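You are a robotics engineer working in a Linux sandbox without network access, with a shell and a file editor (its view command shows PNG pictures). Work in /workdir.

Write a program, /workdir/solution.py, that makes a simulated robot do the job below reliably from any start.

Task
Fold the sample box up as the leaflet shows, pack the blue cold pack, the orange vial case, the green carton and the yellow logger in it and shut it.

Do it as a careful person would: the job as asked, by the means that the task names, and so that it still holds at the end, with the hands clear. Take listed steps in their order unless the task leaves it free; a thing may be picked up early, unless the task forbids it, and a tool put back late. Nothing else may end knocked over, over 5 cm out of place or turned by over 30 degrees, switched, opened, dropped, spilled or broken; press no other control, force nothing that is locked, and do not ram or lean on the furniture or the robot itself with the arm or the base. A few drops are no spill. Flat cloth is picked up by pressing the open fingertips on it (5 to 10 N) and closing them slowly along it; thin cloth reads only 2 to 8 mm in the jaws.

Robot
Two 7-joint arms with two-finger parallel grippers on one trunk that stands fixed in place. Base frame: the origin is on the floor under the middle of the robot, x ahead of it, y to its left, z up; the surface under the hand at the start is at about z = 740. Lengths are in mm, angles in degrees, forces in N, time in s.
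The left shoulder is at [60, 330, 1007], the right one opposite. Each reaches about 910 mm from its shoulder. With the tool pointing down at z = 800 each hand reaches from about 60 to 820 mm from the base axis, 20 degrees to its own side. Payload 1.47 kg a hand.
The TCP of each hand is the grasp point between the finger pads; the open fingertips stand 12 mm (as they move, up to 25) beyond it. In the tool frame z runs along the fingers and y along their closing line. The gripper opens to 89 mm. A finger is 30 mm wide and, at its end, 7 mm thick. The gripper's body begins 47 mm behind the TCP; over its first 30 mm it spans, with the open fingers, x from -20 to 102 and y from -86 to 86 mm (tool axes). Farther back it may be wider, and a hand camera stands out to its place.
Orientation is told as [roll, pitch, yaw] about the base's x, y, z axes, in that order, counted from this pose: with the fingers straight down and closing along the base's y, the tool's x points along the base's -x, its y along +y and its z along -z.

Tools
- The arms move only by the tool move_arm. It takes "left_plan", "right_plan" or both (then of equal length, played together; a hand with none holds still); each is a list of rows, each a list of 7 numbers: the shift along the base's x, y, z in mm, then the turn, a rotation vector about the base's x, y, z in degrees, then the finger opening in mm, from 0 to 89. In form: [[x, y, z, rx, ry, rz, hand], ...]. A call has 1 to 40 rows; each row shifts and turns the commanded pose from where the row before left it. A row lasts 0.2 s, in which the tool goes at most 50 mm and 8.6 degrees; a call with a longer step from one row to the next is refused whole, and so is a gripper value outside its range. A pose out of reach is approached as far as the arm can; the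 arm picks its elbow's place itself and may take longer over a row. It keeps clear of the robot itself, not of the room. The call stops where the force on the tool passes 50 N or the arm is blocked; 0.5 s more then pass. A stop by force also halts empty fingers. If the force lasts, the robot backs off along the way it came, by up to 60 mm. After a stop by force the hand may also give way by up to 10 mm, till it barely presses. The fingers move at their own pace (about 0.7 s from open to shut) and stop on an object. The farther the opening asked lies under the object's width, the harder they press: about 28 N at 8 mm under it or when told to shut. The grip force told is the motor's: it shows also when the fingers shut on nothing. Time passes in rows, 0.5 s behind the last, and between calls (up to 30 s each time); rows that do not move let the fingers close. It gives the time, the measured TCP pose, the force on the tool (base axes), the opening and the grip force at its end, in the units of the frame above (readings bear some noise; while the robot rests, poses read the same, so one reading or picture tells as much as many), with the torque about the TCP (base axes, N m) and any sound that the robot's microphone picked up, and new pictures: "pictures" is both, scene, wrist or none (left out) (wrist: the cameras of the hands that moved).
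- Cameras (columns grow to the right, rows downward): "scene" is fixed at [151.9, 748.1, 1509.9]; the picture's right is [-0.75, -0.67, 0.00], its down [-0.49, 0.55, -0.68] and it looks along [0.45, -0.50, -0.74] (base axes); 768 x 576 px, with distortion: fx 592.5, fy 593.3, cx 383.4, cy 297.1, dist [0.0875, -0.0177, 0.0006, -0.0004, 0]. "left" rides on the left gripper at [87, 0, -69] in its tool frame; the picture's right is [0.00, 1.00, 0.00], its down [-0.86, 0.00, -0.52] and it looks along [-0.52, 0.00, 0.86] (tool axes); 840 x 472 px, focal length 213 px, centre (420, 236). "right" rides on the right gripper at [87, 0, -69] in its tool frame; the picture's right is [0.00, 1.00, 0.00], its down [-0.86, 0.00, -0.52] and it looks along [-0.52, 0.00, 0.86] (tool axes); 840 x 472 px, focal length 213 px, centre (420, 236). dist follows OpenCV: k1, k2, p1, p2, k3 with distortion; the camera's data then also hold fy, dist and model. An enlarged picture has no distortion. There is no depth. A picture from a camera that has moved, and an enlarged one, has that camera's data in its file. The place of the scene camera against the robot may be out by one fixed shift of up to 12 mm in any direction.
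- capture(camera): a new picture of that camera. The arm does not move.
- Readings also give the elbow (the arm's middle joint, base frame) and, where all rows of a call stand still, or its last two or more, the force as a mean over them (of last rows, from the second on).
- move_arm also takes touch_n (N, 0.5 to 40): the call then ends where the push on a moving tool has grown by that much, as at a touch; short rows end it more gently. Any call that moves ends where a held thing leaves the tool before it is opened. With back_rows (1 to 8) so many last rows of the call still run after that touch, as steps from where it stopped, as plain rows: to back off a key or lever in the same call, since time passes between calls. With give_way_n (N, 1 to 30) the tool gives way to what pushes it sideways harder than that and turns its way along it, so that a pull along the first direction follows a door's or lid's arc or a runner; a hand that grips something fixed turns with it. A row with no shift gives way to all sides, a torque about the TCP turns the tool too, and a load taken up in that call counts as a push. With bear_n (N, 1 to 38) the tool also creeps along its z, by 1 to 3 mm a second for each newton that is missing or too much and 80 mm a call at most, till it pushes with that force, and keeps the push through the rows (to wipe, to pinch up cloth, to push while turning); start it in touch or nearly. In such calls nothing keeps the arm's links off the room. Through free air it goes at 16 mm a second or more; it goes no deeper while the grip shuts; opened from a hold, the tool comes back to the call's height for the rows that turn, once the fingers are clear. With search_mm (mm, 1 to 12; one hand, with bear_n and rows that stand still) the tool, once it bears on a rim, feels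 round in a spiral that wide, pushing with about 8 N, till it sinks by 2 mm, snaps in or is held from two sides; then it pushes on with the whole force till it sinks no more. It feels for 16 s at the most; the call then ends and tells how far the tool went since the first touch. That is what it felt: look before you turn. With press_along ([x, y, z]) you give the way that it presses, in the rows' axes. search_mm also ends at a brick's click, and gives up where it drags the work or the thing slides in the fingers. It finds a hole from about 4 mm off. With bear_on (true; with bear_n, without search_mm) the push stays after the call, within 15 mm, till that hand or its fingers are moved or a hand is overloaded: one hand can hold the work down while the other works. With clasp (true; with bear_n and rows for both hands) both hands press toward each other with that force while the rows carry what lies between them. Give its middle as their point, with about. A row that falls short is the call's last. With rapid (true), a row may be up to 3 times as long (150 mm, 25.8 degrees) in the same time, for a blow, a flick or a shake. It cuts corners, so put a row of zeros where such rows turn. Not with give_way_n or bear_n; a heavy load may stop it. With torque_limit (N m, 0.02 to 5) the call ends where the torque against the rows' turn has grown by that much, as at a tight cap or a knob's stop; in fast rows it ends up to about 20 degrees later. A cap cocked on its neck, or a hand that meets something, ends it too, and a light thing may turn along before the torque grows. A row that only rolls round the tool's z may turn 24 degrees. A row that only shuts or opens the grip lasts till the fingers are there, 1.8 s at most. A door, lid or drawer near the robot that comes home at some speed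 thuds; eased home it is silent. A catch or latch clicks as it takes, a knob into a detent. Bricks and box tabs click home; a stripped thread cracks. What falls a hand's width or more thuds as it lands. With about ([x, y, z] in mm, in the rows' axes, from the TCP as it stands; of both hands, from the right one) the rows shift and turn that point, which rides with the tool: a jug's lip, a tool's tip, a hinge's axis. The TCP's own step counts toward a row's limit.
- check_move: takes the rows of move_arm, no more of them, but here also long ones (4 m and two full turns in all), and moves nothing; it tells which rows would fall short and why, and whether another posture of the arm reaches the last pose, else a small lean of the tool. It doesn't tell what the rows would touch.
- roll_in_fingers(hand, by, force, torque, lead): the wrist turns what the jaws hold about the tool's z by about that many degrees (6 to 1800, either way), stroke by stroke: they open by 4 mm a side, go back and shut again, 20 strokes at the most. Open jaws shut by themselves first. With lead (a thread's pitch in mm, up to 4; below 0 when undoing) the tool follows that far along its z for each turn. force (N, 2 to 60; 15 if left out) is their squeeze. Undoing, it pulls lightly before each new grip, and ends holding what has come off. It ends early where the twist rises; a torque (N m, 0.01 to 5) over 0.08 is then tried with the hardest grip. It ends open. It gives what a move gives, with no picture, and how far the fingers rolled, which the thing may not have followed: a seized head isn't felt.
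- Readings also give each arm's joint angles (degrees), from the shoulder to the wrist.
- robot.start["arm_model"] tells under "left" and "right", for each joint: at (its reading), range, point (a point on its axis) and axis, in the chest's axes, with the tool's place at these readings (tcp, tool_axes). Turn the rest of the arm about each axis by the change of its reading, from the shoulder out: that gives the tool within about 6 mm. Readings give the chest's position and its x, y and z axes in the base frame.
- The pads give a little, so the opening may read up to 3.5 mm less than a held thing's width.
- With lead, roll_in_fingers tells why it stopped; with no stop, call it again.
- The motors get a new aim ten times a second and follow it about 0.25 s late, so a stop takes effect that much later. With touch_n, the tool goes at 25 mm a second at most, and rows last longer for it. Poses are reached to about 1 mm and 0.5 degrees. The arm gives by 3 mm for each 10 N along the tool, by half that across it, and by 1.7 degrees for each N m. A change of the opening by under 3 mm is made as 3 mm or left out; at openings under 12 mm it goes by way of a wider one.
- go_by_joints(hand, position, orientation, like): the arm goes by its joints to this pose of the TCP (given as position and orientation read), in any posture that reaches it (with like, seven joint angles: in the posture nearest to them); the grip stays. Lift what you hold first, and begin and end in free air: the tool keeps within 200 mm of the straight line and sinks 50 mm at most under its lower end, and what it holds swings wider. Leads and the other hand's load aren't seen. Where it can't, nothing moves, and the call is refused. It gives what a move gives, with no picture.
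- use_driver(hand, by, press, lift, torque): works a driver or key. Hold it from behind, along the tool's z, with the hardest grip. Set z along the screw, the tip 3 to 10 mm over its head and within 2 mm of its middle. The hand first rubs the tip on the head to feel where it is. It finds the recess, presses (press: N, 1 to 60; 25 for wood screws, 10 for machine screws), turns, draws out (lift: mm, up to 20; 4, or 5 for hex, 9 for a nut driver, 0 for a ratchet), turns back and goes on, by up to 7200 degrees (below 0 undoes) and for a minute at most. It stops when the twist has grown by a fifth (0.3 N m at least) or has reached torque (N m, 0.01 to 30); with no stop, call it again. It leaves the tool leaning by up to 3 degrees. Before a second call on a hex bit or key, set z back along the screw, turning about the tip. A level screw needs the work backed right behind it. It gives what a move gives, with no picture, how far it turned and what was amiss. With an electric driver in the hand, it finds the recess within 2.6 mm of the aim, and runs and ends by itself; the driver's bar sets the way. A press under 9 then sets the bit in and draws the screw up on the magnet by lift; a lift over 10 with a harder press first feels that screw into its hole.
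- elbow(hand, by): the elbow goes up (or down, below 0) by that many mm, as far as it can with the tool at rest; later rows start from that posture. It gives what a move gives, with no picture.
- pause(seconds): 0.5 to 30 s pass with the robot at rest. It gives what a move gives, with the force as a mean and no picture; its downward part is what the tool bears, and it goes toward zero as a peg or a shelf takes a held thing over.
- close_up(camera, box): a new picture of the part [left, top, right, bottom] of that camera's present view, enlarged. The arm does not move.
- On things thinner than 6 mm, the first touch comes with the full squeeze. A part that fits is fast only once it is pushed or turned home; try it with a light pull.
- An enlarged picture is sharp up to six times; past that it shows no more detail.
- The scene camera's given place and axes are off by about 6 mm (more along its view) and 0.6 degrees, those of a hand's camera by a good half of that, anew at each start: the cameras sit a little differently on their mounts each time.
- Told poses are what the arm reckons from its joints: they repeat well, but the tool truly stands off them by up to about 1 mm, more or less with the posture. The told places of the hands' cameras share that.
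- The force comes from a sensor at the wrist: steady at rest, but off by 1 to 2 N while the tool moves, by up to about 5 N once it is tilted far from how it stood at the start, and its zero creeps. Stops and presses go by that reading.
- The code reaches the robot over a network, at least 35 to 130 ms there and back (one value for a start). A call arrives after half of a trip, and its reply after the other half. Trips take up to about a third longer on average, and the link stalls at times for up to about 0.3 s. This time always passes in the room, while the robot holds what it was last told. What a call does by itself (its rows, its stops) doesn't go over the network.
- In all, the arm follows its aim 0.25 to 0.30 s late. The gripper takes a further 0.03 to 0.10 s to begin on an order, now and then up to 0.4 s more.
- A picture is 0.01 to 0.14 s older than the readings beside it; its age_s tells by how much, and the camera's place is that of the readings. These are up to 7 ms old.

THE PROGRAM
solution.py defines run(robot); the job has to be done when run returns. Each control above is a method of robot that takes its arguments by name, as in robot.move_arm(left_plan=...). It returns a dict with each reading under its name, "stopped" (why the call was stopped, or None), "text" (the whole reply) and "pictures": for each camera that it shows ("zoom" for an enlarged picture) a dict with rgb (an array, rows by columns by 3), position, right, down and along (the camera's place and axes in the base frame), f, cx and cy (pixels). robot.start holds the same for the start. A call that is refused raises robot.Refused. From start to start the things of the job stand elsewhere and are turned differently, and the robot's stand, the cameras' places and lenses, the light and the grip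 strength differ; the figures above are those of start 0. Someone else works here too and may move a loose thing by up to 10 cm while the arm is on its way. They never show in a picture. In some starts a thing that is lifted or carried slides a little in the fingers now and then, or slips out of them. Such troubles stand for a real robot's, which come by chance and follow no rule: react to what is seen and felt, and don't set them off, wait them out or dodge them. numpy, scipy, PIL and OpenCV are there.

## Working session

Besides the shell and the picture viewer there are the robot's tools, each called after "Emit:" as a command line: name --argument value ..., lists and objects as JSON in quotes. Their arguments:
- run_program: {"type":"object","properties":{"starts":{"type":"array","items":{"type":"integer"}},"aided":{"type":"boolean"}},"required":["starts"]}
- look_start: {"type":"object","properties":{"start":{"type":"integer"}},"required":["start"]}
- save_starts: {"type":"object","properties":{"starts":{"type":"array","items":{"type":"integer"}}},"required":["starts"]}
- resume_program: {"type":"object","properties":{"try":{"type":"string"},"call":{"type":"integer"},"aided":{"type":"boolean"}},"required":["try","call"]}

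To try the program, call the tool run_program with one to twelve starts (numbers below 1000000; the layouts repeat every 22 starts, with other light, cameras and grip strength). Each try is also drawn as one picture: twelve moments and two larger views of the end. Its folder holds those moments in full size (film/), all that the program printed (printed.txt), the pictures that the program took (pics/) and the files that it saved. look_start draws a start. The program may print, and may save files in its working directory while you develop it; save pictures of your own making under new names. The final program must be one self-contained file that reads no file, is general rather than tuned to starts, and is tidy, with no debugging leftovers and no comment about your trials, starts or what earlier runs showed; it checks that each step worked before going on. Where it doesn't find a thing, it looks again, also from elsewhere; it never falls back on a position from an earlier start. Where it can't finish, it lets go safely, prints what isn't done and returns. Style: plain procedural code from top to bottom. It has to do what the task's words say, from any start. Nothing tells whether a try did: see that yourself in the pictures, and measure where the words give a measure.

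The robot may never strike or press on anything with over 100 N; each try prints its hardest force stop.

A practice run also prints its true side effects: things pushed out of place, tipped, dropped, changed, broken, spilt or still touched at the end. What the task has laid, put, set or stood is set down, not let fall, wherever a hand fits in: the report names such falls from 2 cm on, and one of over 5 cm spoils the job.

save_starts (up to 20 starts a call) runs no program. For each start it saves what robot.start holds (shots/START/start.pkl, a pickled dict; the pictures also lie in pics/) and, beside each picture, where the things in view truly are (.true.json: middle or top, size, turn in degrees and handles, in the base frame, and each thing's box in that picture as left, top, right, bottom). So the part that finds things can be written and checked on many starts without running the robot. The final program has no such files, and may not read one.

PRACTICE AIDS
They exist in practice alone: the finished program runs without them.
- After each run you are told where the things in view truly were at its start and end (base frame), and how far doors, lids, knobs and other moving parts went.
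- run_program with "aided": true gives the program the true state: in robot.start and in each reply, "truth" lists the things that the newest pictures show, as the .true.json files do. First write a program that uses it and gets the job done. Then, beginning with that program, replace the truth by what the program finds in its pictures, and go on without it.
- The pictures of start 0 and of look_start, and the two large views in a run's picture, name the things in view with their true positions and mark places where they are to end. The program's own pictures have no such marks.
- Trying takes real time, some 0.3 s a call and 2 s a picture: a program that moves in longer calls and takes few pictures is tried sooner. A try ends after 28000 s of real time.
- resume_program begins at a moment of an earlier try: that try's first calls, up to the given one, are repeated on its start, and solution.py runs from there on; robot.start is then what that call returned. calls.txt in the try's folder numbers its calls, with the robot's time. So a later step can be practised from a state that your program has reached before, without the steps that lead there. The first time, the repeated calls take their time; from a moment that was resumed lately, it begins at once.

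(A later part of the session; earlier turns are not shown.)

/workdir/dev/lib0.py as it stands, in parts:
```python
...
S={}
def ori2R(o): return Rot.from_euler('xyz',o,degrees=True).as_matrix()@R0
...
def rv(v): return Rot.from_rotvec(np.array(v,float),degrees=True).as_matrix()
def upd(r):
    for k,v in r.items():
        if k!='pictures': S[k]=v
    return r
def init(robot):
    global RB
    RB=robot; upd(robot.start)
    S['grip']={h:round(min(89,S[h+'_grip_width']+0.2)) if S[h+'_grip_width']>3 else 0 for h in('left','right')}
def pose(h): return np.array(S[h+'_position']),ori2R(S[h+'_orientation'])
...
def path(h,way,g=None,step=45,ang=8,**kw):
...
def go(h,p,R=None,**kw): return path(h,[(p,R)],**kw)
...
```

View /workdir/tmp/a.png

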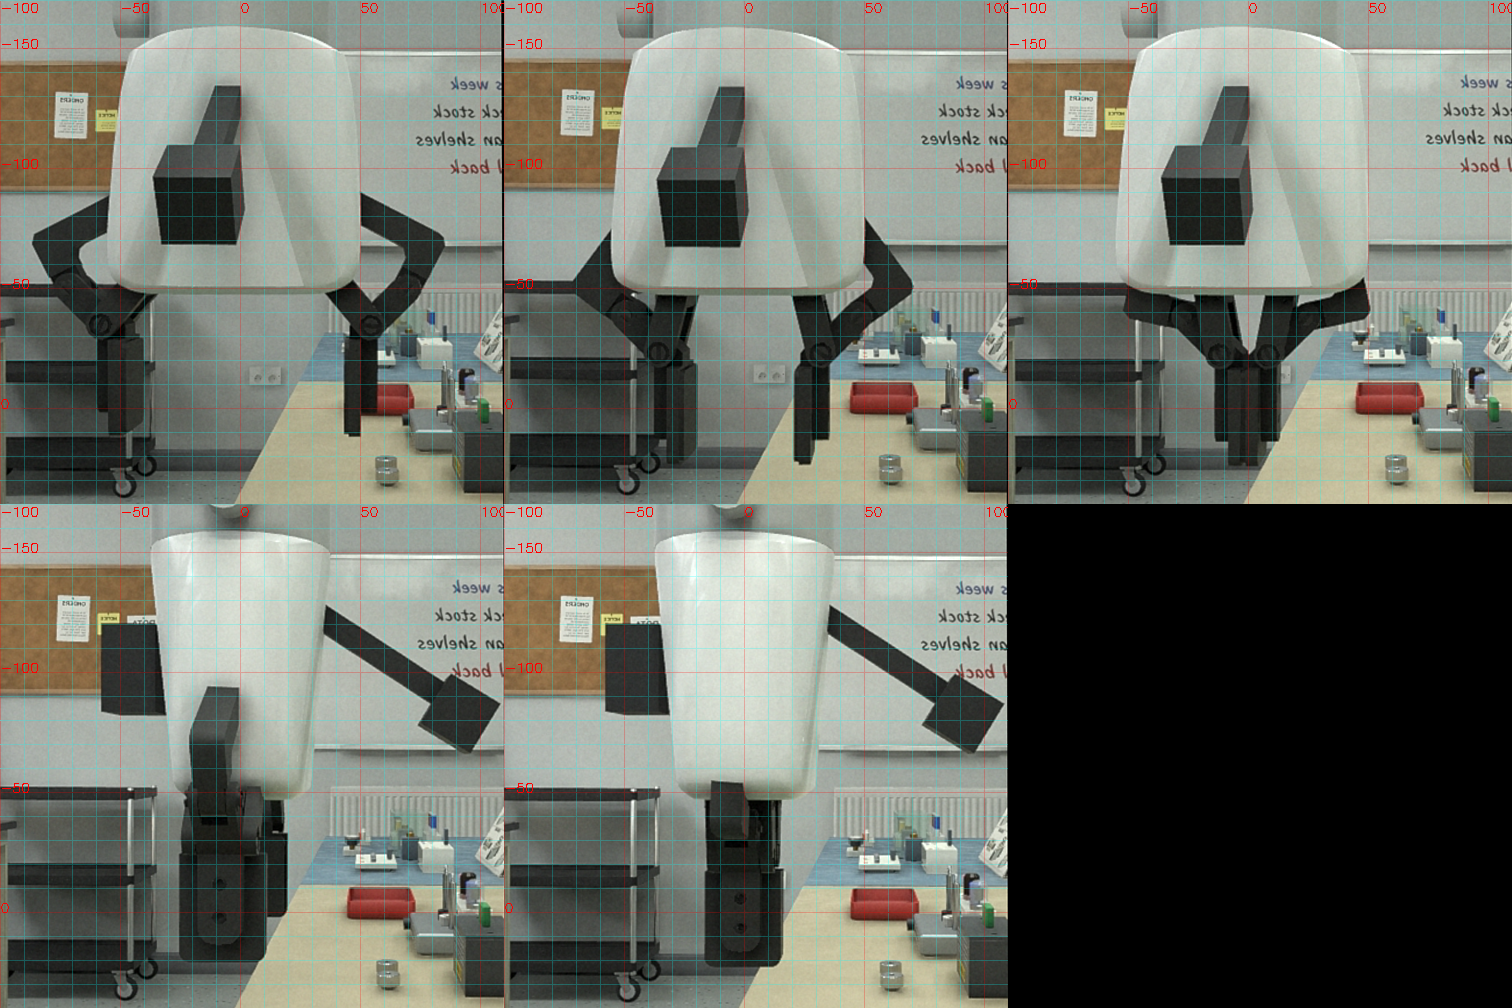

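```bash
cd /workdir; cat >> dev/lib0.py <<'EOF'
LOG=open('log.txt','w')
def log(*a): print(*a,file=LOG,flush=True)
def show(tag,h):
    log(tag,h[0],'t',S['t'],'tip',tipb(h),'F',BR.T@np.array(S[h+'_ft_force']),'g',S[h+'_grip_width'],'J',np.array(S[h+'_joint angles']).round().astype(int),'stop',S['stopped'])
BO=np.zeros(3);BR=np.eye(3)
def truthbox():
    global BO,BR
    T={t['name']:t for t in S['truth']}
    b=T['sample box']; BO=np.array([*b['centre'][:2],740.]); BR=rv([0,0,b['yaw']])
def angles(tag=''):
    T={t['name']:t for t in S['truth']}
    log('   ',tag,{n[11:]:t['now'] for n,t in T.items() if 'now' in t and abs(t['now'])>0.5},[(t['centre'],t['yaw'],t['tilt']) for n,t in T.items() if n=='sample box'])
TIP=25.
def tipb(h):
    p,R=pose(h); return BR.T@(p+R[:,2]*TIP-BO)
def W(p,R):
    Q=BR@R
    return BO+BR@np.array(p,float)-Q[:,2]*TIP,Q
def tip(h,p,R=None,**kw):
    if R is None: R=BR.T@pose(h)[1]
    return go(h,*W(p,R),**kw)
def tips(h,ps,R=None,**kw):
    if R is None: R=BR.T@pose(h)[1]
    return path(h,[W(p,R) for p in ps],**kw)
def rel(h,d,n=1,**kw):
    d=BR@np.array(d,float)/n
    return upd(RB.move_arm(**{h+'_plan':[[*map(float,d),0,0,0,S['grip'][h]]]*n},**kw))
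def zoom(P,r=110,cam='scene'):
    c=RB.start['pictures'].get(cam) or CAM
    d=BO+BR@np.array(P)-np.array(c['position']);z=d@c['along'];x=c['cx']+c['f']*(d@c['right'])/z;y=c['cy']+c['f']*(d@c['down'])/z
    w=r*c['f']/z
    return upd(RB.close_up(camera=cam,box=[int(max(0,x-w*4/3)),int(max(0,y-w)),int(min(768,x+w*4/3)),int(min(576,y+w))]))
EOF
cat > dev/e.py <<'EOF'
def run(robot):
    init(robot); truthbox()
    Rr=rv([30,0,0])@ori2R([0,0,-90])
    tip('left',[-170,60,200],ori2R([0,0,0]),g=0)
    tip('right',[0,-40,120],Rr,g=0); tip('right',[0,-40,20]); show('a','right')
    r=rel('right',[0,0,-25],5,touch_n=3); show('touch','right'); log(r['text'][:300])
    r=rel('right',[0,0,0],5,bear_n=15,bear_on=True,press_along=[0,0,-1]); show('bear','right');log(r['text'][:300])
    tip('left',[-175,40,15]); show('a','left')
    rel('left',[0,0,-20],5,touch_n=2); show('touch','left')
    rel('left',[0,0,0],3); show('rest','left')
    z=tipb('left')[2]
    tip('left',[-175,40,0.8]); show('a','left')
    rel('left',[15,0,0],10,touch_n=2); show('touch','left'); angles()
    rel('left',[0,0,0],3); show('rest','left'); show('hold','right')
    zoom([-130,30,0]); angles()
    p0=tipb('left')
    for a0,a1 in [(0,5),(5,10),(10,20),(20,30),(30,45),(45,60)]:
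        for a in np.linspace(a0,a1,3)[1:]: pass
        A=np.radians([a0,(a0+a1)/2,a1]); P=np.stack([52*(1-np.cos(A)),0*A,52*np.sin(A)*0.9],1)
        rows=[[*map(float,BR@d),0,0,0,0] for d in np.diff(P,axis=0)]
        upd(robot.move_arm(left_plan=rows+[[0,0,0,0,0,0,0]]*2)); show(f'a{a1}','left'); angles()
    zoom([-130,30,0]); angles()
    for u in (-130,-116,-105,-95,-88):
        tip('left',[u,40,35],step=5); show('push','left'); angles()
    zoom([-130,30,0]); angles()
    tip('left',[-150,40,35],step=10); angles('released')
    upd(robot.pause(seconds=10)); angles('10s')
    upd(robot.pause(seconds=30)); zoom([-130,30,0]); angles('40s')
EOF
cat dev/lib0.py dev/e.py > solution.py
cat > dev/mont.py <<'EOF'
import sys,glob,cv2,numpy as np
d=sorted(glob.glob('/workdir/runs/*'))[-1] if sys.argv[1]=='last' else glob.glob(f'/workdir/runs/{sys.argv[1]}*')[0]
pat=sys.argv[2] if len(sys.argv)>2 else 'zoom'
fs=sorted(glob.glob(f'{d}/pics/*{pat}*.png'))
if len(sys.argv)>3: fs=eval('fs['+sys.argv[3]+']') if ':' in sys.argv[3] else [fs[int(i)] for i in sys.argv[3].split(',')]
n=len(fs); cols=1 if n==1 else 2 if n<=4 else 3 if n<=9 else 4
w=min(700,1400//cols)
ims=[]
for f in fs:
    m=cv2.imread(f); m=cv2.resize(m,(w,int(w*m.shape[0]/m.shape[1])),interpolation=cv2.INTER_AREA); cv2.putText(m,f.split('/')[-1][:-4],(3,14),0,.5,(0,0,255),1); ims.append(m)
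h=max(m.shape[0] for m in ims); ims=[np.pad(m,((0,h-m.shape[0]),(0,0),(0,0))) for m in ims]
while len(ims)%cols: ims.append(ims[0]*0)
cv2.imwrite('/workdir/tmp/a.png',np.vstack([np.hstack(ims[i:i+cols]) for i in range(0,len(ims),cols)]))
EOF
cat > dev/last.sh <<'EOF'
d=$(ls -d /workdir/runs/* | tail -1); echo $d; cat $d/log.txt 2>/dev/null; tail -n 12 $d/printed.txt | cut -c1-300
EOF
```

```text
(no output)
```

Emit:
run_program --starts '[4]' --aided true

```text
start 4: the program ran to its end; ended at 75 s after 29 calls; force stops 0; side effects: sendout is still touched; picture: runs/007_start4/film.png
truly, at the start (base frame, mm): sample box middle [542.0, 142.0, 741.0], turned -6.0 degrees; blue cold pack middle [798.0, -50.0, 750.0], turned 144.0 degrees; sample box inside top [542.0, 144.0, 743.0], turned -6.0 degrees; orange vial case middle [607.0, -126.0, 751.0], turned -82.0 degrees; green carton middle [440.0, -171.0, 751.0], turned 140.0 degrees; yellow logger middle [495.0, -304.0, 749.0], turned -1.0 degrees; sample box left side middle [414.0, 154.0, 741.0], turned to 0.0 degrees (shut 90.0, open 0.0); sample box left back ear middle [425.0, 261.0, 741.0], turned to 0.0 degrees (shut 90.0, open 0.0); sample box left front ear middle [404.0, 47.0, 741.0], turned to -0.0 degrees (shut 90.0, open 0.0); sample box back wall middle [552.0, 250.0, 741.0], turned to -0.0 degrees (shut 90.0, open 0.0); sample box front wall middle [531.0, 34.0, 741.0], turned to -0.0 degrees (shut 90.0, open 0.0); sample box left lid wing middle [446.0, 367.0, 741.0], turned to 0.0 degrees (shut 90.0, open 0.0); sample box wall top middle [528.0, 4.0, 741.0], turned to -0.0 degrees (shut 90.0, open 0.0); sample box inner wall middle [525.0, -25.0, 741.0], turned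 to -0.0 degrees (shut 90.0, open 0.0); sample box lid middle [562.0, 352.0, 741.0], turned to 0.0 degrees (shut 90.0, open 0.0); sample box right side middle [669.0, 130.0, 741.0], turned to 0.0 degrees (shut 90.0, open 0.0)
truly, at the end (base frame, mm): sample box middle [544.0, 144.0, 741.0], turned -6.0 degrees; blue cold pack middle [798.0, -50.0, 750.0], turned 144.0 degrees; sample box inside top [544.0, 146.0, 743.0], turned -6.0 degrees; orange vial case middle [607.0, -126.0, 751.0], turned -82.0 degrees; green carton middle [440.0, -171.0, 751.0], turned 140.0 degrees; yellow logger middle [495.0, -304.0, 749.0], turned -1.0 degrees; sample box front wall middle [534.0, 36.0, 742.0], turned to 0.0 degrees (shut 90.0, open 0.0); sample box left side middle [416.0, 156.0, 742.0], turned to 0.0 degrees (shut 90.0, open 0.0); sample box wall top middle [531.0, 6.0, 742.0], turned to -0.0 degrees (shut 90.0, open 0.0); sample box left back ear middle [427.0, 263.0, 742.0], turned to -0.0 degrees (shut 90.0, open 0.0); sample box inner wall middle [528.0, -23.0, 742.0], turned to -0.0 degrees (shut 90.0, open 0.0); sample box left front ear middle [406.0, 49.0, 742.0], turned to -0.0 degrees (shut 90.0, open 0.0); sample box right side middle [672.0, 132.0, 742.0], turned to 0.0 degrees (shut 90.0, open 0.0); sample box right front ear middle [661.0, 25.0, 742.0], turned to -0.0 degrees (shut 90.0, open 0.0); sample box back wall middle [554.0, 252.0, 741.0], turned to 0.0 degrees (shut 90.0, open 0.0); sample box left lid wing middle [448.0, 369.0, 742.0], turned to 0.0 degrees (shut 90.0, open 0.0)
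truly, parts that move: sample box left side turns from 90 (shut) to 0 (open) degrees: 0 at the start, 0 to 0 on the way, 0 at the end; sample box left back ear turns from 90 (shut) to 0 (open) degrees: 0 at the start, 0 to 0 on the way, -0 at the end; sample box left front ear turns from 90 (shut) to 0 (open) degrees: -0 at the start, -0 to -0 on the way, -0 at the end; sample box back wall turns from 90 (shut) to 0 (open) degrees: -0 at the start, -0 to -0 on the way, 0 at the end; sample box front wall turns from 90 (shut) to 0 (open) degrees: -0 at the start, -0 to -0 on the way, 0 at the end; sample box left lid wing turns from 90 (shut) to 0 (open) degrees: 0 at the start, 0 to 0 on the way, 0 at the end; sample box wall top turns from 90 (shut) to 0 (open) degrees: -0 at the start, -0 to -0 on the way, -0 at the end; sample box inner wall turns from 90 (shut) to 0 (open) degrees: -0 at the start, -0 to -0 on the way, -0 at the end
```

```bash
cd /workdir; sh dev/last.sh; python3 dev/mont.py last
```

```text
/workdir/runs/007_start4
a r t 5.6 tip [  0.  -40.5  19.3] F [-0.5  0.  -0.3] g 0.0 J [ 175  -49 -135  107  -22   19  -40] stop None
touch r t 6.9 tip [  0.5 -40.3  10.2] F [-0.7 -0.1  0.1] g 0.0 J [ 176  -50 -136  107  -23   18  -40] stop stopped in row 4 (right hand): the force on the tool changed by as much as was asked; the commanded pose now lies on the row's line, as far along as the tool got
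t: 6.9
left_position: [379.2, 219.5, 965.0]
left_orientation: [0.0, 0.0, -6.0]
left_ft_force: [-0.2, 0.6, 0.3]
left_torque: [-0.09, -0.04, 0.0]
left_grip_width: 0.0
left_finger_force: 22.5
left_joint angles: [37.2, -26.7, -16.1, 141.8, -7.9, 64.3, -159.9]
left_elbow: [-0.1, 394.2, 1290.8]
right_posi
bear r t 8.5 tip [  1.5 -39.    9.7] F [-3.8 -5.  16.3] g 0.0 J [ 176  -51 -136  106  -24   17  -40] stop None
t: 8.5
left_position: [379.0, 219.4, 965.2]
left_orientation: [0.0, 0.0, -6.0]
left_ft_force: [-0.2, 0.2, 0.2]
left_mean force: [-0.11, 0.36, 0.16]
left_torque: [-0.04, -0.03, 0.0]
left_grip_width: 0.0
left_finger_force: 22.7
left_joint angles: [37.2, -26.7, -16.1, 141.8, -7.9, 64.3, -159.9]
left_el
a l t 10.1 tip [-175.8   40.1   14.9] F [-0.1 -0.5 -0.2] g 0.0 J [  41   -2  -18  156   -1   26 -162] stop None
touch l t 11.9 tip [-175.6   39.2   -0.9] F [-0.1 -0.4  0.5] g 0.0 J [  41    2  -18  156    1   22 -164] stop stopped in row 5 (left hand): the force on the tool changed by as much as was asked; the commanded pose now lies on the row's line, as far along as the tool got
rest l t 13.1 tip [-175.    39.8   -0.9] F [-0.1 -0.2  0.4] g 0.0 J [  41    2  -18  156    1   22 -164] stop None
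a l t 13.9 tip [-175.4   39.8    0.5] F [-0.1 -0.2 -0.1] g 0.0 J [  41    1  -18  156    1   23 -164] stop None
touch l t 15.8 tip [-168.8   39.5    1.1] F [-0.1  0.1  0.2] g 0.0 J [  40    2  -18  155    2   23 -165] stop stopped in row 7 (left hand): the force on the tool changed by as much as was asked; the commanded pose now lies on the row's line, as far along as the tool got
     {} [([544.0, 144.0, 741.0], -6.0, 0)]
rest l t 17.0 tip [-168.9   39.6    1. ] F [-0.2  0.2  0.2] g 0.0 J [  40    2  -18  155    2   23 -165] stop None
hold r t 17.0 tip [  1.7 -38.7   9.8] F [-2.3 -3.8 14.7] g 0.0 J [ 175  -52 -135  106  -27   18  -37] stop None
     {} [([544.0, 144.0, 741.0], -6.0, 0)]
a5 l t 18.4 tip [-168.6   39.9    4.8] F [-0.1 -0.   0.4] g 0.0 J [  40    2  -18  155    1   24 -165] stop None
     {} [([544.0, 144.0, 741.0], -6.0, 0)]
a10 l t 19.9 tip [-168.    39.6    8.3] F [-0.5  0.5  0.6] g 0.0 J [  40    1  -18  155    1   25 -164] stop None
     {} [([544.0, 144.0, 741.0], -6.0, 0)]
a20 l t 21.2 tip [-165.3   40.3   16.6] F [ 0.1  0.2 -0.1] g 0.0 J [  40   -1  -18  154    0   26 -164] stop None
     {} [([544.0, 144.0, 741.0], -6.0, 0)]
a30 l t 22.6 tip [-161.7   39.7   23.8] F [-0.1 -0.2 -0.1] g 0.0 J [  40   -1  -18  153   -1   28 -163] stop None
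     {} [([544.0, 144.0, 741.0], -6.0, 0)]
a45 l t 24.1 tip [-153.3   40.1   33.8] F [-0.1  0.2  0.4] g 0.0 J [  40   -2  -18  152   -1   30 -164] stop None
     {} [([544.0, 144.0, 741.0], -6.0, 0)]
a60 l t 25.5 tip [-143.    39.9   41. ] F [-0.2 -0.4  0.5] g 0.0 J [  39   -2  -18  149   -1   32 -164] stop None
     {} [([544.0, 144.0, 741.0], -6.0, 0)]
     {} [([544.0, 144.0, 741.0], -6.0, 0)]
push l t 26.9 tip [-129.5   40.2   34.8] F [-0.2 -0.1 -0.1] g 0.0 J [  39    2  -18  147    1   32 -166] stop None
     {} [([544.0, 144.0, 741.0], -6.0, 0)]
push l t 28.1 tip [-115.7   39.9   35.5] F [0.2 0.3 0. ] g 0.0 J [  39    4  -18  144    2   32 -168] stop None
     {} [([544.0, 144.0, 741.0], -6.0, 0)]
push l t 29.4 tip [-105.5   40.5   35.1] F [-0.3 -0.2  0. ] g 0.0 J [  38    6  -18  142    3   33 -169] stop None
     {} [([544.0, 144.0, 741.0], -6.0, 0)]
push l t 30.6 tip [-94.7  39.4  34.2] F [-0.3  0.2  0.4] g 0.0 J [  38    8  -18  140    4   33 -170] stop None
     {} [([544.0, 144.0, 741.0], -6.0, 0)]
push l t 31.5 tip [-87.9  40.3  36.1] F [-0.3  0.3  0.1] g 0.0 J [  37    8  -18  138    5   34 -170] stop None
     {} [([544.0, 144.0, 741.0], -6.0, 0)]
     {} [([544.0, 144.0, 741.0], -6.0, 0)]
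    released {} [([544.0, 144.0, 741.0], -6.0, 0)]
    10s {} [([544.0, 144.0, 741.0], -6.0, 0)]
    40s {} [([544.0, 144.0, 741.0], -6.0, 0)]
```

View /workdir/tmp/a.png

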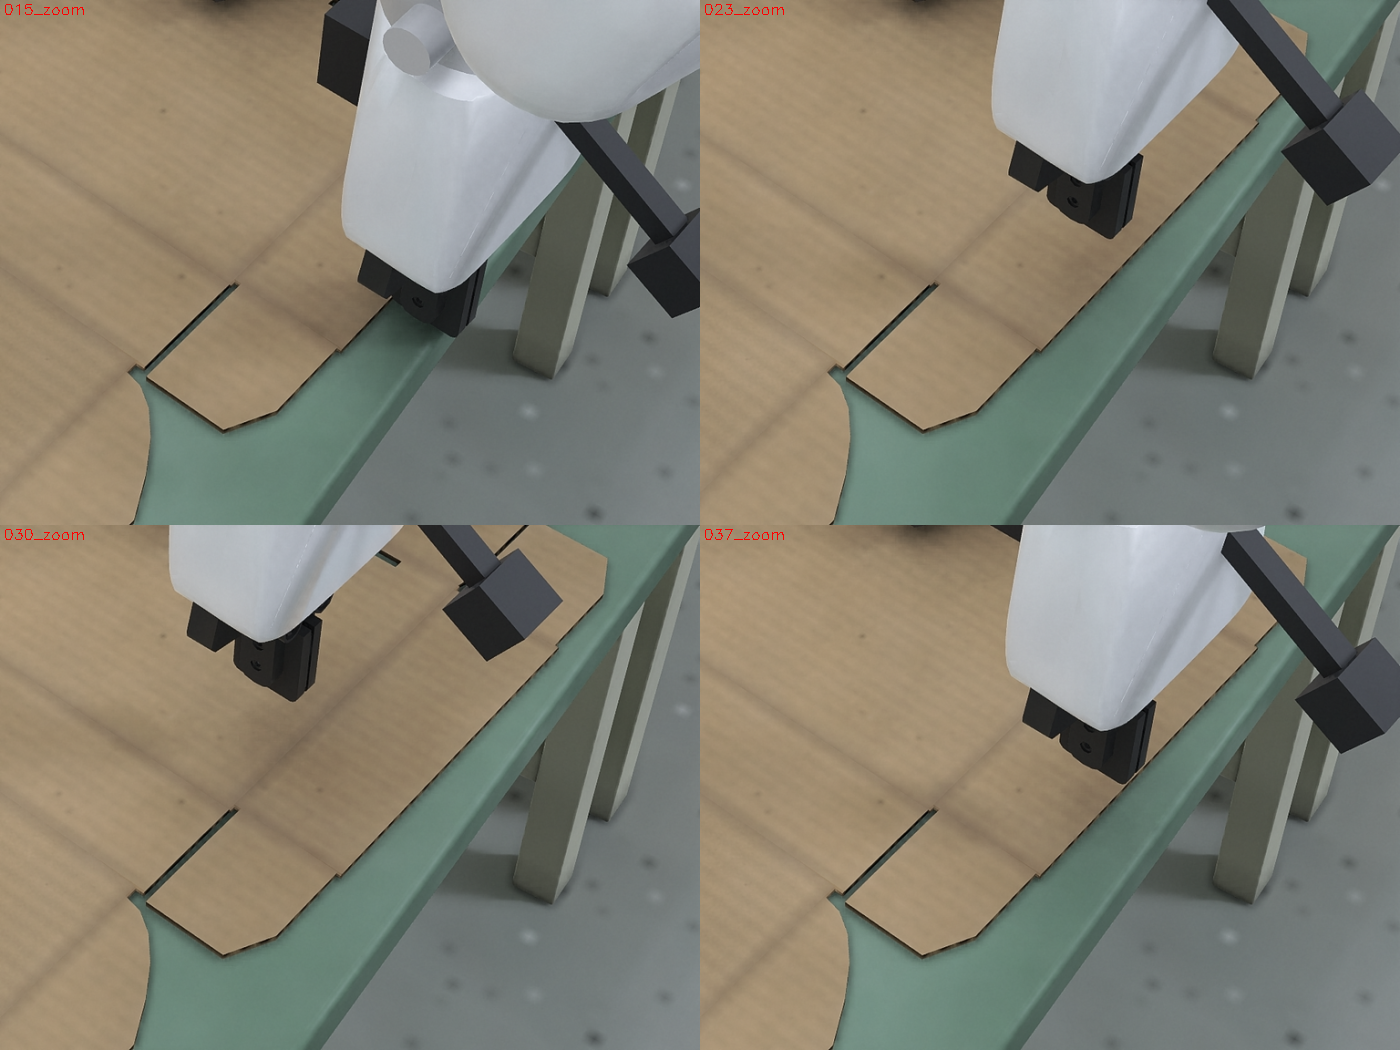

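```bash
cd /workdir; head -14 runs/007*/calls.txt | cut -c1-100; cat >> dev/lib0.py <<'EOF'
def show(tag,h,J=False):
    T={t['name']:t for t in S.get('truth',[])}
    A={n[11:].replace('left','L').replace('right','R').replace('back','b').replace('front','f'):int(t['now']) for n,t in T.items() if 'now' in t and abs(t['now'])>0.5}
    b=T.get('sample box'); bb=(*(BR.T@(np.array(b['centre'])-BO)).round().astype(int).tolist(),int(b['yaw']),int(b['tilt'])) if b else ''
    log(tag,h[0],'tip',tipb(h),'F',BR.T@np.array(S[h+'_ft_force']),str(A).replace("'",''),bb,np.array(S[h+'_joint angles']).round().astype(int) if J else '',('STOP '+S['stopped'][:60]) if S['stopped'] else '', [l for l in S['text'].split('\n') if 'sound' in l or 'click' in l] or '')
def resume_init(robot,o,yaw):
    global BO,BR,CAM
    init(robot); BO=np.array([*o,740.]); BR=rv([0,0,yaw]); CAM=upd(robot.capture(camera='scene'))['pictures']['scene']
def arc(h,a0,a1,n,d,r=52,**kw):
    A=np.radians(np.linspace(a0,a1,n+1)); P=np.outer(r*(1-np.cos(A)),d)+np.outer(r*np.sin(A),[0,0,1])
    rows=[[*map(float,BR@x),0,0,0,S['grip'][h]] for x in np.diff(P,axis=0)]
    return upd(RB.move_arm(**{h+'_plan':rows},**kw))
EOF
cat > dev/e.py <<'EOF'
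def run(robot):
    resume_init(robot,(544,144),-6)
    pa=list(BR@[1,0,0])
    rel('left',[0,0,0],5,bear_n=6,press_along=pa); show('bear','left')
    for a0,a1 in [(0,5),(5,10),(10,20),(20,30),(30,45)]:
        arc('left',a0,a1,4,[1,0,0],bear_n=6,press_along=pa); show(f'a{a1}','left')
    zoom([-130,30,0]); show('hold','right')
    for u in (-130,-116,-105,-95,-88):
        tip('left',[u,40,35],step=5); show('push','left')
    zoom([-130,30,0])
    tip('left',[-150,40,35],step=10); show('released','left')
    upd(robot.pause(seconds=10)); show('10s','left')
    upd(robot.pause(seconds=30)); zoom([-130,30,0]); show('40s','left')
EOF
cat dev/lib0.py dev/e.py > solution.py
```

```text
1 1.0 s move_arm
2 4.4 s move_arm
3 5.6 s move_arm
4 6.9 s move_arm
5 8.5 s move_arm
6 10.1 s move_arm
7 11.9 s move_arm
8 13.1 s move_arm
9 13.9 s move_arm
10 15.8 s move_arm
11 17.0 s move_arm
12 17.0 s close_up
13 18.4 s move_arm
14 19.9 s move_arm
```

Emit:
resume_program --try "007_start4" --call 11 --aided true

```text
start 4: the program ran to its end; ended at 75 s after 18 calls; force stops 0; side effects: sendout is still touched; picture: runs/008_start4/film.png
truly, at the start (base frame, mm): sample box middle [542.0, 142.0, 741.0], turned -6.0 degrees; blue cold pack middle [798.0, -50.0, 750.0], turned 144.0 degrees; sample box inside top [542.0, 144.0, 743.0], turned -6.0 degrees; orange vial case middle [607.0, -126.0, 751.0], turned -82.0 degrees; green carton middle [440.0, -171.0, 751.0], turned 140.0 degrees; yellow logger middle [495.0, -304.0, 749.0], turned -1.0 degrees; sample box left side middle [414.0, 154.0, 741.0], turned to 0.0 degrees (shut 90.0, open 0.0); sample box left back ear middle [425.0, 261.0, 741.0], turned to 0.0 degrees (shut 90.0, open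 0.0); sample box left front ear middle [404.0, 47.0, 741.0], turned to -0.0 degrees (shut 90.0, open 0.0); sample box back wall middle [552.0, 250.0, 741.0], turned to -0.0 degrees (shut 90.0, open 0.0); sample box front wall middle [531.0, 34.0, 741.0], turned to -0.0 degrees (shut 90.0, open 0.0); sample box left lid wing middle [446.0, 367.0, 741.0], turned to 0.0 degrees (shut 90.0, open 0.0); sample box wall top middle [528.0, 4.0, 741.0], turned to -0.0 degrees (shut 90.0, open 0.0); sample box inner wall middle [525.0, -25.0, 741.0], turned to -0.0 degrees (shut 90.0, open 0.0); sample box lid middle [562.0, 352.0, 741.0], turned to 0.0 degrees (shut 90.0, open 0.0); sample box right side middle [669.0, 130.0, 741.0], turned to 0.0 degrees (shut 90.0, open 0.0)
truly, at the end (base frame, mm): sample box middle [547.0, 144.0, 741.0], turned -6.0 degrees; blue cold pack middle [798.0, -50.0, 750.0], turned 144.0 degrees; sample box inside top [547.0, 146.0, 743.0], turned -6.0 degrees; orange vial case middle [607.0, -126.0, 751.0], turned -82.0 degrees; green carton middle [440.0, -171.0, 751.0], turned 140.0 degrees; yellow logger middle [495.0, -304.0, 749.0], turned -1.0 degrees; sample box front wall middle [535.0, 36.0, 742.0], turned to 0.0 degrees (shut 90.0, open 0.0); sample box left side middle [419.0, 158.0, 742.0], turned to 1.0 degrees (shut 90.0, open 0.0); sample box wall top middle [531.0, 7.0, 742.0], turned to -0.0 degrees (shut 90.0, open 0.0); sample box left back ear middle [432.0, 265.0, 742.0], turned to 0.0 degrees (shut 90.0, open 0.0); sample box inner wall middle [528.0, -23.0, 742.0], turned to -0.0 degrees (shut 90.0, open 0.0); sample box left front ear middle [407.0, 51.0, 742.0], turned to 0.0 degrees (shut 90.0, open 0.0); sample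 box right side middle [674.0, 129.0, 742.0], turned to 0.0 degrees (shut 90.0, open 0.0); sample box right front ear middle [662.0, 23.0, 742.0], turned to 0.0 degrees (shut 90.0, open 0.0); sample box back wall middle [559.0, 251.0, 741.0], turned to 0.0 degrees (shut 90.0, open 0.0); sample box left lid wing middle [454.0, 370.0, 742.0], turned to 0.0 degrees (shut 90.0, open 0.0)
truly, parts that move: sample box left side turns from 90 (shut) to 0 (open) degrees: 0 at the start, 0 to 3.2 on the way, 1 at the end; sample box left back ear turns from 90 (shut) to 0 (open) degrees: 0 at the start, 0 to 0 on the way, 0 at the end; sample box left front ear turns from 90 (shut) to 0 (open) degrees: -0 at the start, -0 to -0 on the way, 0 at the end; sample box back wall turns from 90 (shut) to 0 (open) degrees: -0 at the start, -0 to -0 on the way, 0 at the end; sample box front wall turns from 90 (shut) to 0 (open) degrees: -0 at the start, -0 to -0 on the way, 0 at the end; sample box left lid wing turns from 90 (shut) to 0 (open) degrees: 0 at the start, 0 to 0 on the way, 0 at the end; sample box wall top turns from 90 (shut) to 0 (open) degrees: -0 at the start, -0 to -0 on the way, -0 at the end; sample box inner wall turns from 90 (shut) to 0 (open) degrees: -0 at the start, -0 to -0 on the way, -0 at the end
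```

```bash
cd /workdir; sh dev/last.sh; python3 dev/mont.py last
```

```text
/workdir/runs/008_start4
bear l tip [-168.8   38.4    0.2] F [-5.3  1.   2. ] {} (1, 0, 1, -6, 0)   
a5 l tip [-167.8   38.7    3.2] F [-4.4  1.1 -0.8] {L side: 3} (2, 0, 1, -6, 0)   
a10 l tip [-159.7   37.6    9.6] F [-0.2  0.6  0.5] {L side: 1} (3, 0, 1, -6, 0)   
a20 l tip [-147.3   38.    18.2] F [-0.2 -0.1  0.3] {L side: 1} (3, 0, 1, -6, 0)   
a30 l tip [-134.4   38.    26.6] F [-0.4  0.1  0. ] {L side: 1} (3, 0, 1, -6, 0)   
a45 l tip [-116.1   38.    36.7] F [0.1 0.  0.2] {L side: 1} (3, 0, 1, -6, 0)   
hold r tip [  1.8 -40.6   9.9] F [-0.3 -2.3 14.9] {L side: 1} (3, 0, 1, -6, 0)   
push l tip [-130.2   39.8   35.8] F [-0.3 -0.  -0.3] {L side: 1} (3, 0, 1, -6, 0)   
push l tip [-116.3   39.9   34.2] F [-0.2  0.1  0.3] {L side: 1} (3, 0, 1, -6, 0)   
push l tip [-103.8   40.6   35.8] F [-0.3 -0.2  0.1] {L side: 1} (3, 0, 1, -6, 0)   
push l tip [-95.5  39.5  35. ] F [-0.3  0.3  0.1] {L side: 1} (3, 0, 1, -6, 0)   
push l tip [-88.4  40.3  34.9] F [-0.2 -0.3  0.5] {L side: 1} (3, 0, 1, -6, 0)   
released l tip [-150.5   39.7   34.6] F [-0.2  0.3  0.1] {L side: 1} (3, 0, 1, -6, 0)   
10s l tip [-150.    39.8   34.8] F [0.  0.  0.1] {L side: 1} (3, 0, 1, -6, 0)   
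40s l tip [-150.    39.8   34.8] F [-0.2  0.2  0.4] {L side: 1} (3, 0, 1, -6, 0)   
```

```bash
cd /workdir; cat >> dev/lib0.py <<'EOF'
def tipz(g): return np.interp(g,[0,20,45,70,89],[25,25,23,18,12])
def pt(h,q,p,R,**kw):
    """put tool point q at box point p"""
    Q=BR@R
    return go(h,BO+BR@np.array(p,float)-Q@np.array(q,float),Q,**kw)
def ptb(h,q):
    p,R=pose(h); return BR.T@(p+R@np.array(q,float)-BO)
def hold(h,p,R,n=15):
    tip(h,[p[0],p[1],p[2]+100],R,g=0); tip(h,[p[0],p[1],p[2]+8])
    rel(h,[0,0,-15],5,touch_n=3); rel(h,[0,0,0],4,bear_n=n,bear_on=True,press_along=[0,0,-1])
EOF
cat > dev/e.py <<'EOF'
def run(robot):
    init(robot); truthbox()
    tip('left',[-170,60,200],ori2R([0,0,0]),g=0)
    hold('right',[30,-20,10],rv([30,0,0])@ori2R([0,0,-90]),25); show('hold','right')
    zoom([-130,30,0])
    for name,g,tilt,n in [('outer',0,0,6),('outer',0,0,12),('pad',89,6,3),('pad',89,6,6),('pad',89,12,6)]:
        truthbox(); log(name,g,tilt,n)
        R=rv([0,-tilt,0])@ori2R([0,0,90])
        # tool y points to -u
        q=[0,-7,25] if g==0 else [0,44.5,12]
        pt('left',q,[-160,-5,60],R,g=g); pt('left',q,[-160,-5,8],R)
        rel('left',[0,0,-20],8,touch_n=2); log('  table',ptb('left',q))
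        rel('left',[0,0,0.3],1)
        pa=list(BR@[1,0,0])
        rel('left',[15,0,0],10,touch_n=2); log('  edge',ptb('left',q))
        rel('left',[0,0,0],4,bear_n=n,press_along=pa); show('  bear','left')
        for a0,a1 in [(0,5),(5,15),(15,30)]:
            arc('left',a0,a1,4,[1,0,0],bear_n=n,press_along=pa); show(f'  a{a1}','left')
            if abs((BR.T@np.array(S['left_ft_force']))[0])<1.5: break
        zoom([-130,0,0])
        rel('left',[-25,0,0],2); show('  rel','left')
        rel('left',[0,0,60],2)
        tip('left',[-140,0,70],ori2R([0,0,90]),g=0); rel('left',[0,0,-70],8,touch_n=6); show('  flat','left'); rel('left',[0,0,60],2)
EOF
cat dev/lib0.py dev/e.py > solution.py
```

```text
(no output)
```

Emit:
run_program --starts '[2]' --aided true

```text
start 2: the program ran to its end; ended at 99 s after 72 calls; force stops 0; side effects: sendout is still touched; picture: runs/009_start2/film.png
truly, at the start (base frame, mm): sample box middle [575.0, 99.0, 741.0], turned 14.0 degrees; blue cold pack middle [610.0, -240.0, 750.0], turned -127.0 degrees; sample box inside top [575.0, 101.0, 743.0], turned 14.0 degrees; orange vial case middle [466.0, -117.0, 751.0], turned 153.0 degrees; green carton middle [722.0, -162.0, 751.0], turned -172.0 degrees; yellow logger middle [777.0, -251.0, 749.0], turned -8.0 degrees; sample box left back ear middle [425.0, 173.0, 741.0], turned to 0.0 degrees (shut 90.0, open 0.0); sample box left side middle [451.0, 69.0, 741.0], turned to 0.0 degrees (shut 90.0, open 0.0); sample box back wall middle [550.0, 204.0, 741.0], turned to -0.0 degrees (shut 90.0, open 0.0); sample box left lid wing middle [410.0, 280.0, 741.0], turned to 0.0 degrees (shut 90.0, open 0.0); sample box lid middle [525.0, 304.0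, 741.0], turned to -0.0 degrees (shut 90.0, open 0.0); sample box left front ear middle [477.0, -36.0, 741.0], turned to -0.0 degrees (shut 90.0, open 0.0); sample box front wall middle [601.0, -6.0, 741.0], turned to -0.0 degrees (shut 90.0, open 0.0); sample box wall top middle [609.0, -35.0, 741.0], turned to -0.0 degrees (shut 90.0, open 0.0); sample box right back ear middle [674.0, 234.0, 741.0], turned to 0.0 degrees (shut 90.0, open 0.0); sample box lid flap middle [501.0, 400.0, 741.0], turned to 0.0 degrees (shut 90.0, open 0.0)
truly, at the end (base frame, mm): sample box middle [581.0, 102.0, 741.0], turned 14.0 degrees; blue cold pack middle [610.0, -240.0, 750.0], turned -127.0 degrees; sample box inside top [581.0, 104.0, 743.0], turned 14.0 degrees; orange vial case middle [466.0, -117.0, 751.0], turned 153.0 degrees; green carton middle [722.0, -162.0, 751.0], turned -172.0 degrees; yellow logger middle [777.0, -251.0, 749.0], turned -8.0 degrees; sample box left side middle [457.0, 72.0, 741.0], turned to -0.0 degrees (shut 90.0, open 0.0); sample box front wall middle [607.0, -3.0, 742.0], turned to 0.0 degrees (shut 90.0, open 0.0); sample box right side middle [706.0, 133.0, 742.0], turned to 0.0 degrees (shut 90.0, open 0.0); sample box wall top middle [614.0, -32.0, 742.0], turned to -0.0 degrees (shut 90.0, open 0.0); sample box right front ear middle [731.0, 29.0, 742.0], turned to 0.0 degrees (shut 90.0, open 0.0); sample box left front ear middle [483.0, -33.0, 742.0], turned to 0.0 degrees (shut 90.0, open 0.0); sample box left back ear middle [431.0, 176.0, 742.0], turned to 0.0 degrees (shut 90.0, open 0.0); sample box inner wall middle [621.0, -60.0, 742.0], turned to -0.0 degrees (shut 90.0, open 0.0); sample box back wall middle [555.0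, 207.0, 741.0], turned to 0.0 degrees (shut 90.0, open 0.0); sample box right back ear middle [680.0, 237.0, 742.0], turned to 0.0 degrees (shut 90.0, open 0.0)
truly, parts that move: sample box left back ear turns from 90 (shut) to 0 (open) degrees: 0 at the start, 0 to 0 on the way, 0 at the end; sample box left side turns from 90 (shut) to 0 (open) degrees: 0 at the start, 0 to 2.7 on the way, -0 at the end; sample box back wall turns from 90 (shut) to 0 (open) degrees: -0 at the start, -0 to -0 on the way, 0 at the end; sample box left lid wing turns from 90 (shut) to 0 (open) degrees: 0 at the start, 0 to 0 on the way, 0 at the end; sample box lid turns from 90 (shut) to 0 (open) degrees: -0 at the start, -0 to -0 on the way, -0 at the end; sample box left front ear turns from 90 (shut) to 0 (open) degrees: -0 at the start, -0 to -0 on the way, 0 at the end; sample box front wall turns from 90 (shut) to 0 (open) degrees: -0 at the start, -0 to -0 on the way, 0 at the end; sample box wall top turns from 90 (shut) to 0 (open) degrees: -0 at the start, -0 to -0 on the way, -0 at the end
```

```bash
cd /workdir; sh dev/last.sh; python3 dev/mont.py last
```

```text
/workdir/runs/009_start2
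hold r tip [ 32.6 -18.7   9.2] F [-7.4 -3.2 24.6] {} (3, 1, 1, 14, 0)   
outer 0 0 6
  table [-160.7   -5.2   -0.7]
  edge [-157.6   -5.4   -0.5]
  bear l tip [-158.8   -4.9   -0.8] F [-4.4  0.7  1.3] {} (1, 0, 1, 14, 0)   
  a5 l tip [-157.2   -4.4    2. ] F [-5.2  0.4 -0.5] {L side: 2} (3, 0, 1, 14, 0)   
  a15 l tip [-151.    -4.7   12.5] F [ 0.   0.  -0.7] {} (3, 0, 1, 14, 0)   
  rel l tip [-176.7   -4.6   12.1] F [0.4 0.  0.1] {} (3, 0, 1, 14, 0)   
  flat l tip [-139.5   -0.2    2.2] F [-0.7  1.   4.4] {} (3, 0, 1, 14, 0)   
outer 0 0 12
  table [-161.1   -6.    -0.6]
  edge [-156.5   -5.7   -0.3]
  bear l tip [-150.4   -6.7    2. ] F [-2.6  0.   4.7] {} (0, 0, 1, 14, 0)   
  a5 l tip [-137.6   -5.2    3.9] F [-0.1  0.1 -0.1] {} (0, 0, 1, 14, 0)   
  rel l tip [-162.3   -5.5    4.5] F [ 0.1  0.3 -0.2] {} (0, 0, 1, 14, 0)   
  flat l tip [-140.3   -0.3    2.4] F [0.2 0.5 0.1] {} (0, 0, 1, 14, 0)  STOP stopped in row 8 (left hand): the force on the tool changed  
pad 89 6 3
  table [-159.7   -4.4    0.8]
  edge [-153.2   -4.9    2.5]
  bear l tip [-106.6   -5.3   -5.9] F [-2.8  0.6  4.8] {} (0, 0, 1, 14, 0)   
  a5 l tip [-101.9   -4.8   -3.2] F [-0.1  0.  -0.1] {} (0, 0, 1, 14, 0)   
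  rel l tip [-127.3   -4.6   -3.4] F [-0.   0.3  0.1] {} (0, 0, 1, 14, 0)   
  flat l tip [-139.4   -0.7    2.2] F [-0.2  0.6  2.5] {} (0, 0, 1, 14, 0)   
pad 89 6 6
  table [-159.5   -4.6    0.6]
  edge [-153.3   -4.7    2.5]
  bear l tip [-103.8   -5.5   -5.4] F [-2.5  0.1  4.1] {} (0, 0, 1, 14, 0)   
  a5 l tip [-97.4  -4.2  -3.2] F [-0.   0.2 -0.1] {} (0, 0, 1, 14, 0)   
  rel l tip [-121.6   -4.3   -2.8] F [-0.1  0.3 -0.1] {} (0, 0, 1, 14, 0)   
  flat l tip [-140.1   -0.3    2.1] F [-1.   1.5  2.8] {} (0, 0, 1, 14, 0)   
pad 89 12 6
  table [-159.5   -4.8    1.4]
  edge [-153.4   -4.8    1.5]
  bear l tip [-102.6   -5.7   -0.1] F [-2.5 -0.1  3.5] {} (0, 0, 1, 14, 0)   
  a5 l tip [-95.9  -5.1   2.5] F [ 0.4 -0.2  0.1] {} (0, 0, 1, 14, 0)   
  rel l tip [-120.8   -4.5    2.8] F [0.1 0.5 0. ] {} (0, 0, 1, 14, 0)   
  flat l tip [-140.     0.5    2.4] F [0.  0.2 0.1] {} (0, 0, 1, 14, 0)  STOP stopped in row 8 (left hand): the force on the tool changed  
```

```bash
cd /workdir; cat >> dev/lib0.py <<'EOF'
Q={'left':[0,0,25],'right':[0,0,25]}
def tipb(h): return ptb(h,Q[h])
EOF
cat > dev/e.py <<'EOF'
def run(robot):
    resume_init(robot,(578,100),14)
    for g,tilt,n in [(89,3,1.5),(89,3,2.5),(89,3,4),(60,4,3),(89,3,7)]:
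        zoom([-130,0,0]); truthbox(); log(g,tilt,n)
        R=rv([0,-tilt,0])@ori2R([0,0,90])
        Q['left']=q=[0,g/2,tipz(g)]
        pt('left',q,[-157,-15,60],R,g=g); pt('left',q,[-157,-15,8],R)
        rel('left',[0,0,-20],8,touch_n=2); show('  table','left')
        pa=list(BR@[1,0,0])
        rel('left',[0,0,-0.3],4,bear_n=n+0.5,press_along=pa); show('  bear','left')
        for a0,a1 in [(0,3),(3,6),(6,10),(10,15),(15,30)]:
            arc('left',a0,a1,3,[1,0,0],bear_n=n,press_along=pa); show(f'  a{a1}','left')
            if abs((BR.T@np.array(S['left_ft_force']))[0])<0.7: break
        rel('left',[-25,0,0],2); show('  rel','left')
        rel('left',[0,0,60],2)
        if [t['now'] for t in S['truth'] if t['name']=='sample box left side'][0]>1:
            tip('left',[-140,0,70],ori2R([0,0,90]),g=0); rel('left',[0,0,-70],8,touch_n=8); rel('left',[0,0,60],2)
EOF
cat dev/lib0.py dev/e.py > solution.py; head -7 runs/009*/calls.txt
```

```text
1 1.0 s move_arm
2 3.8 s move_arm
3 5.2 s move_arm
4 6.7 s move_arm
5 8.2 s move_arm
6 8.3 s close_up
7 11.6 s move_arm
```

Emit:
resume_program --try "009_start2" --call 5 --aided true

```text
start 2: the program ran to its end; ended at 70 s after 53 calls; force stops 0; side effects: sendout is still touched; picture: runs/010_start2/film.png
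truly, at the start (base frame, mm): sample box middle [575.0, 99.0, 741.0], turned 14.0 degrees; blue cold pack middle [610.0, -240.0, 750.0], turned -127.0 degrees; sample box inside top [575.0, 101.0, 743.0], turned 14.0 degrees; orange vial case middle [466.0, -117.0, 751.0], turned 153.0 degrees; green carton middle [722.0, -162.0, 751.0], turned -172.0 degrees; yellow logger middle [777.0, -251.0, 749.0], turned -8.0 degrees; sample box left back ear middle [425.0, 173.0, 741.0], turned to 0.0 degrees (shut 90.0, open 0.0); sample box left side middle [451.0, 69.0, 741.0], turned to 0.0 degrees (shut 90.0, open 0.0); sample box back wall middle [550.0, 204.0, 741.0], turned to -0.0 degrees (shut 90.0, open 0.0); sample box left lid wing middle [410.0, 280.0, 741.0], turned to 0.0 degrees (shut 90.0, open 0.0); sample box lid middle [525.0, 304.0, 741.0], turned to -0.0 degrees (shut 90.0, open 0.0); sample box left front ear middle [477.0, -36.0, 741.0], turned to -0.0 degrees (shut 90.0, open 0.0); sample box front wall middle [601.0, -6.0, 741.0], turned to -0.0 degrees (shut 90.0, open 0.0); sample box wall top middle [609.0, -35.0, 741.0], turned to -0.0 degrees (shut 90.0, open 0.0); sample box right back ear middle [674.0, 234.0, 741.0], turned to 0.0 degrees (shut 90.0, open 0.0); sample box lid flap middle [501.0, 400.0, 741.0], turned to 0.0 degrees (shut 90.0, open 0.0)
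truly, at the end (base frame, mm): sample box middle [581.0, 103.0, 741.0], turned 14.0 degrees; blue cold pack middle [610.0, -240.0, 750.0], turned -127.0 degrees; sample box inside top [581.0, 104.0, 743.0], turned 14.0 degrees; orange vial case middle [466.0, -117.0, 751.0], turned 153.0 degrees; green carton middle [722.0, -162.0, 751.0], turned -172.0 degrees; yellow logger middle [777.0, -251.0, 749.0], turned -8.0 degrees; sample box front wall middle [607.0, -3.0, 742.0], turned to 0.0 degrees (shut 90.0, open 0.0); sample box left side middle [457.0, 72.0, 742.0], turned to 0.9 degrees (shut 90.0, open 0.0); sample box right side middle [706.0, 133.0, 742.0], turned to 0.0 degrees (shut 90.0, open 0.0); sample box wall top middle [614.0, -32.0, 742.0], turned to -0.0 degrees (shut 90.0, open 0.0); sample box right front ear middle [731.0, 28.0, 742.0], turned to 0.0 degrees (shut 90.0, open 0.0); sample box left front ear middle [482.0, -32.0, 742.0], turned to 0.0 degrees (shut 90.0, open 0.0); sample box inner wall middle [621.0, -60.0, 742.0], turned to -0.0 degrees (shut 90.0, open 0.0); sample box back wall middle [556.0, 208.0, 741.0], turned to 0.0 degrees (shut 90.0, open 0.0); sample box left back ear middle [431.0, 177.0, 742.0], turned to 0.0 degrees (shut 90.0, open 0.0); sample box right back ear middle [680.0, 237.0, 742.0], turned to 0.0 degrees (shut 90.0, open 0.0)
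truly, parts that move: sample box left back ear turns from 90 (shut) to 0 (open) degrees: 0 at the start, 0 to 0 on the way, 0 at the end; sample box left side turns from 90 (shut) to 0 (open) degrees: 0 at the start, 0 to 11 on the way, 0.9 at the end; sample box back wall turns from 90 (shut) to 0 (open) degrees: -0 at the start, -0 to -0 on the way, 0 at the end; sample box left lid wing turns from 90 (shut) to 0 (open) degrees: 0 at the start, 0 to 0 on the way, 0 at the end; sample box lid turns from 90 (shut) to 0 (open) degrees: -0 at the start, -0 to -0 on the way, -0 at the end; sample box left front ear turns from 90 (shut) to 0 (open) degrees: -0 at the start, -0 to -0 on the way, 0 at the end; sample box front wall turns from 90 (shut) to 0 (open) degrees: -0 at the start, -0 to -0 on the way, 0 at the end; sample box wall top turns from 90 (shut) to 0 (open) degrees: -0 at the start, -0 to -0 on the way, -0 at the end
```

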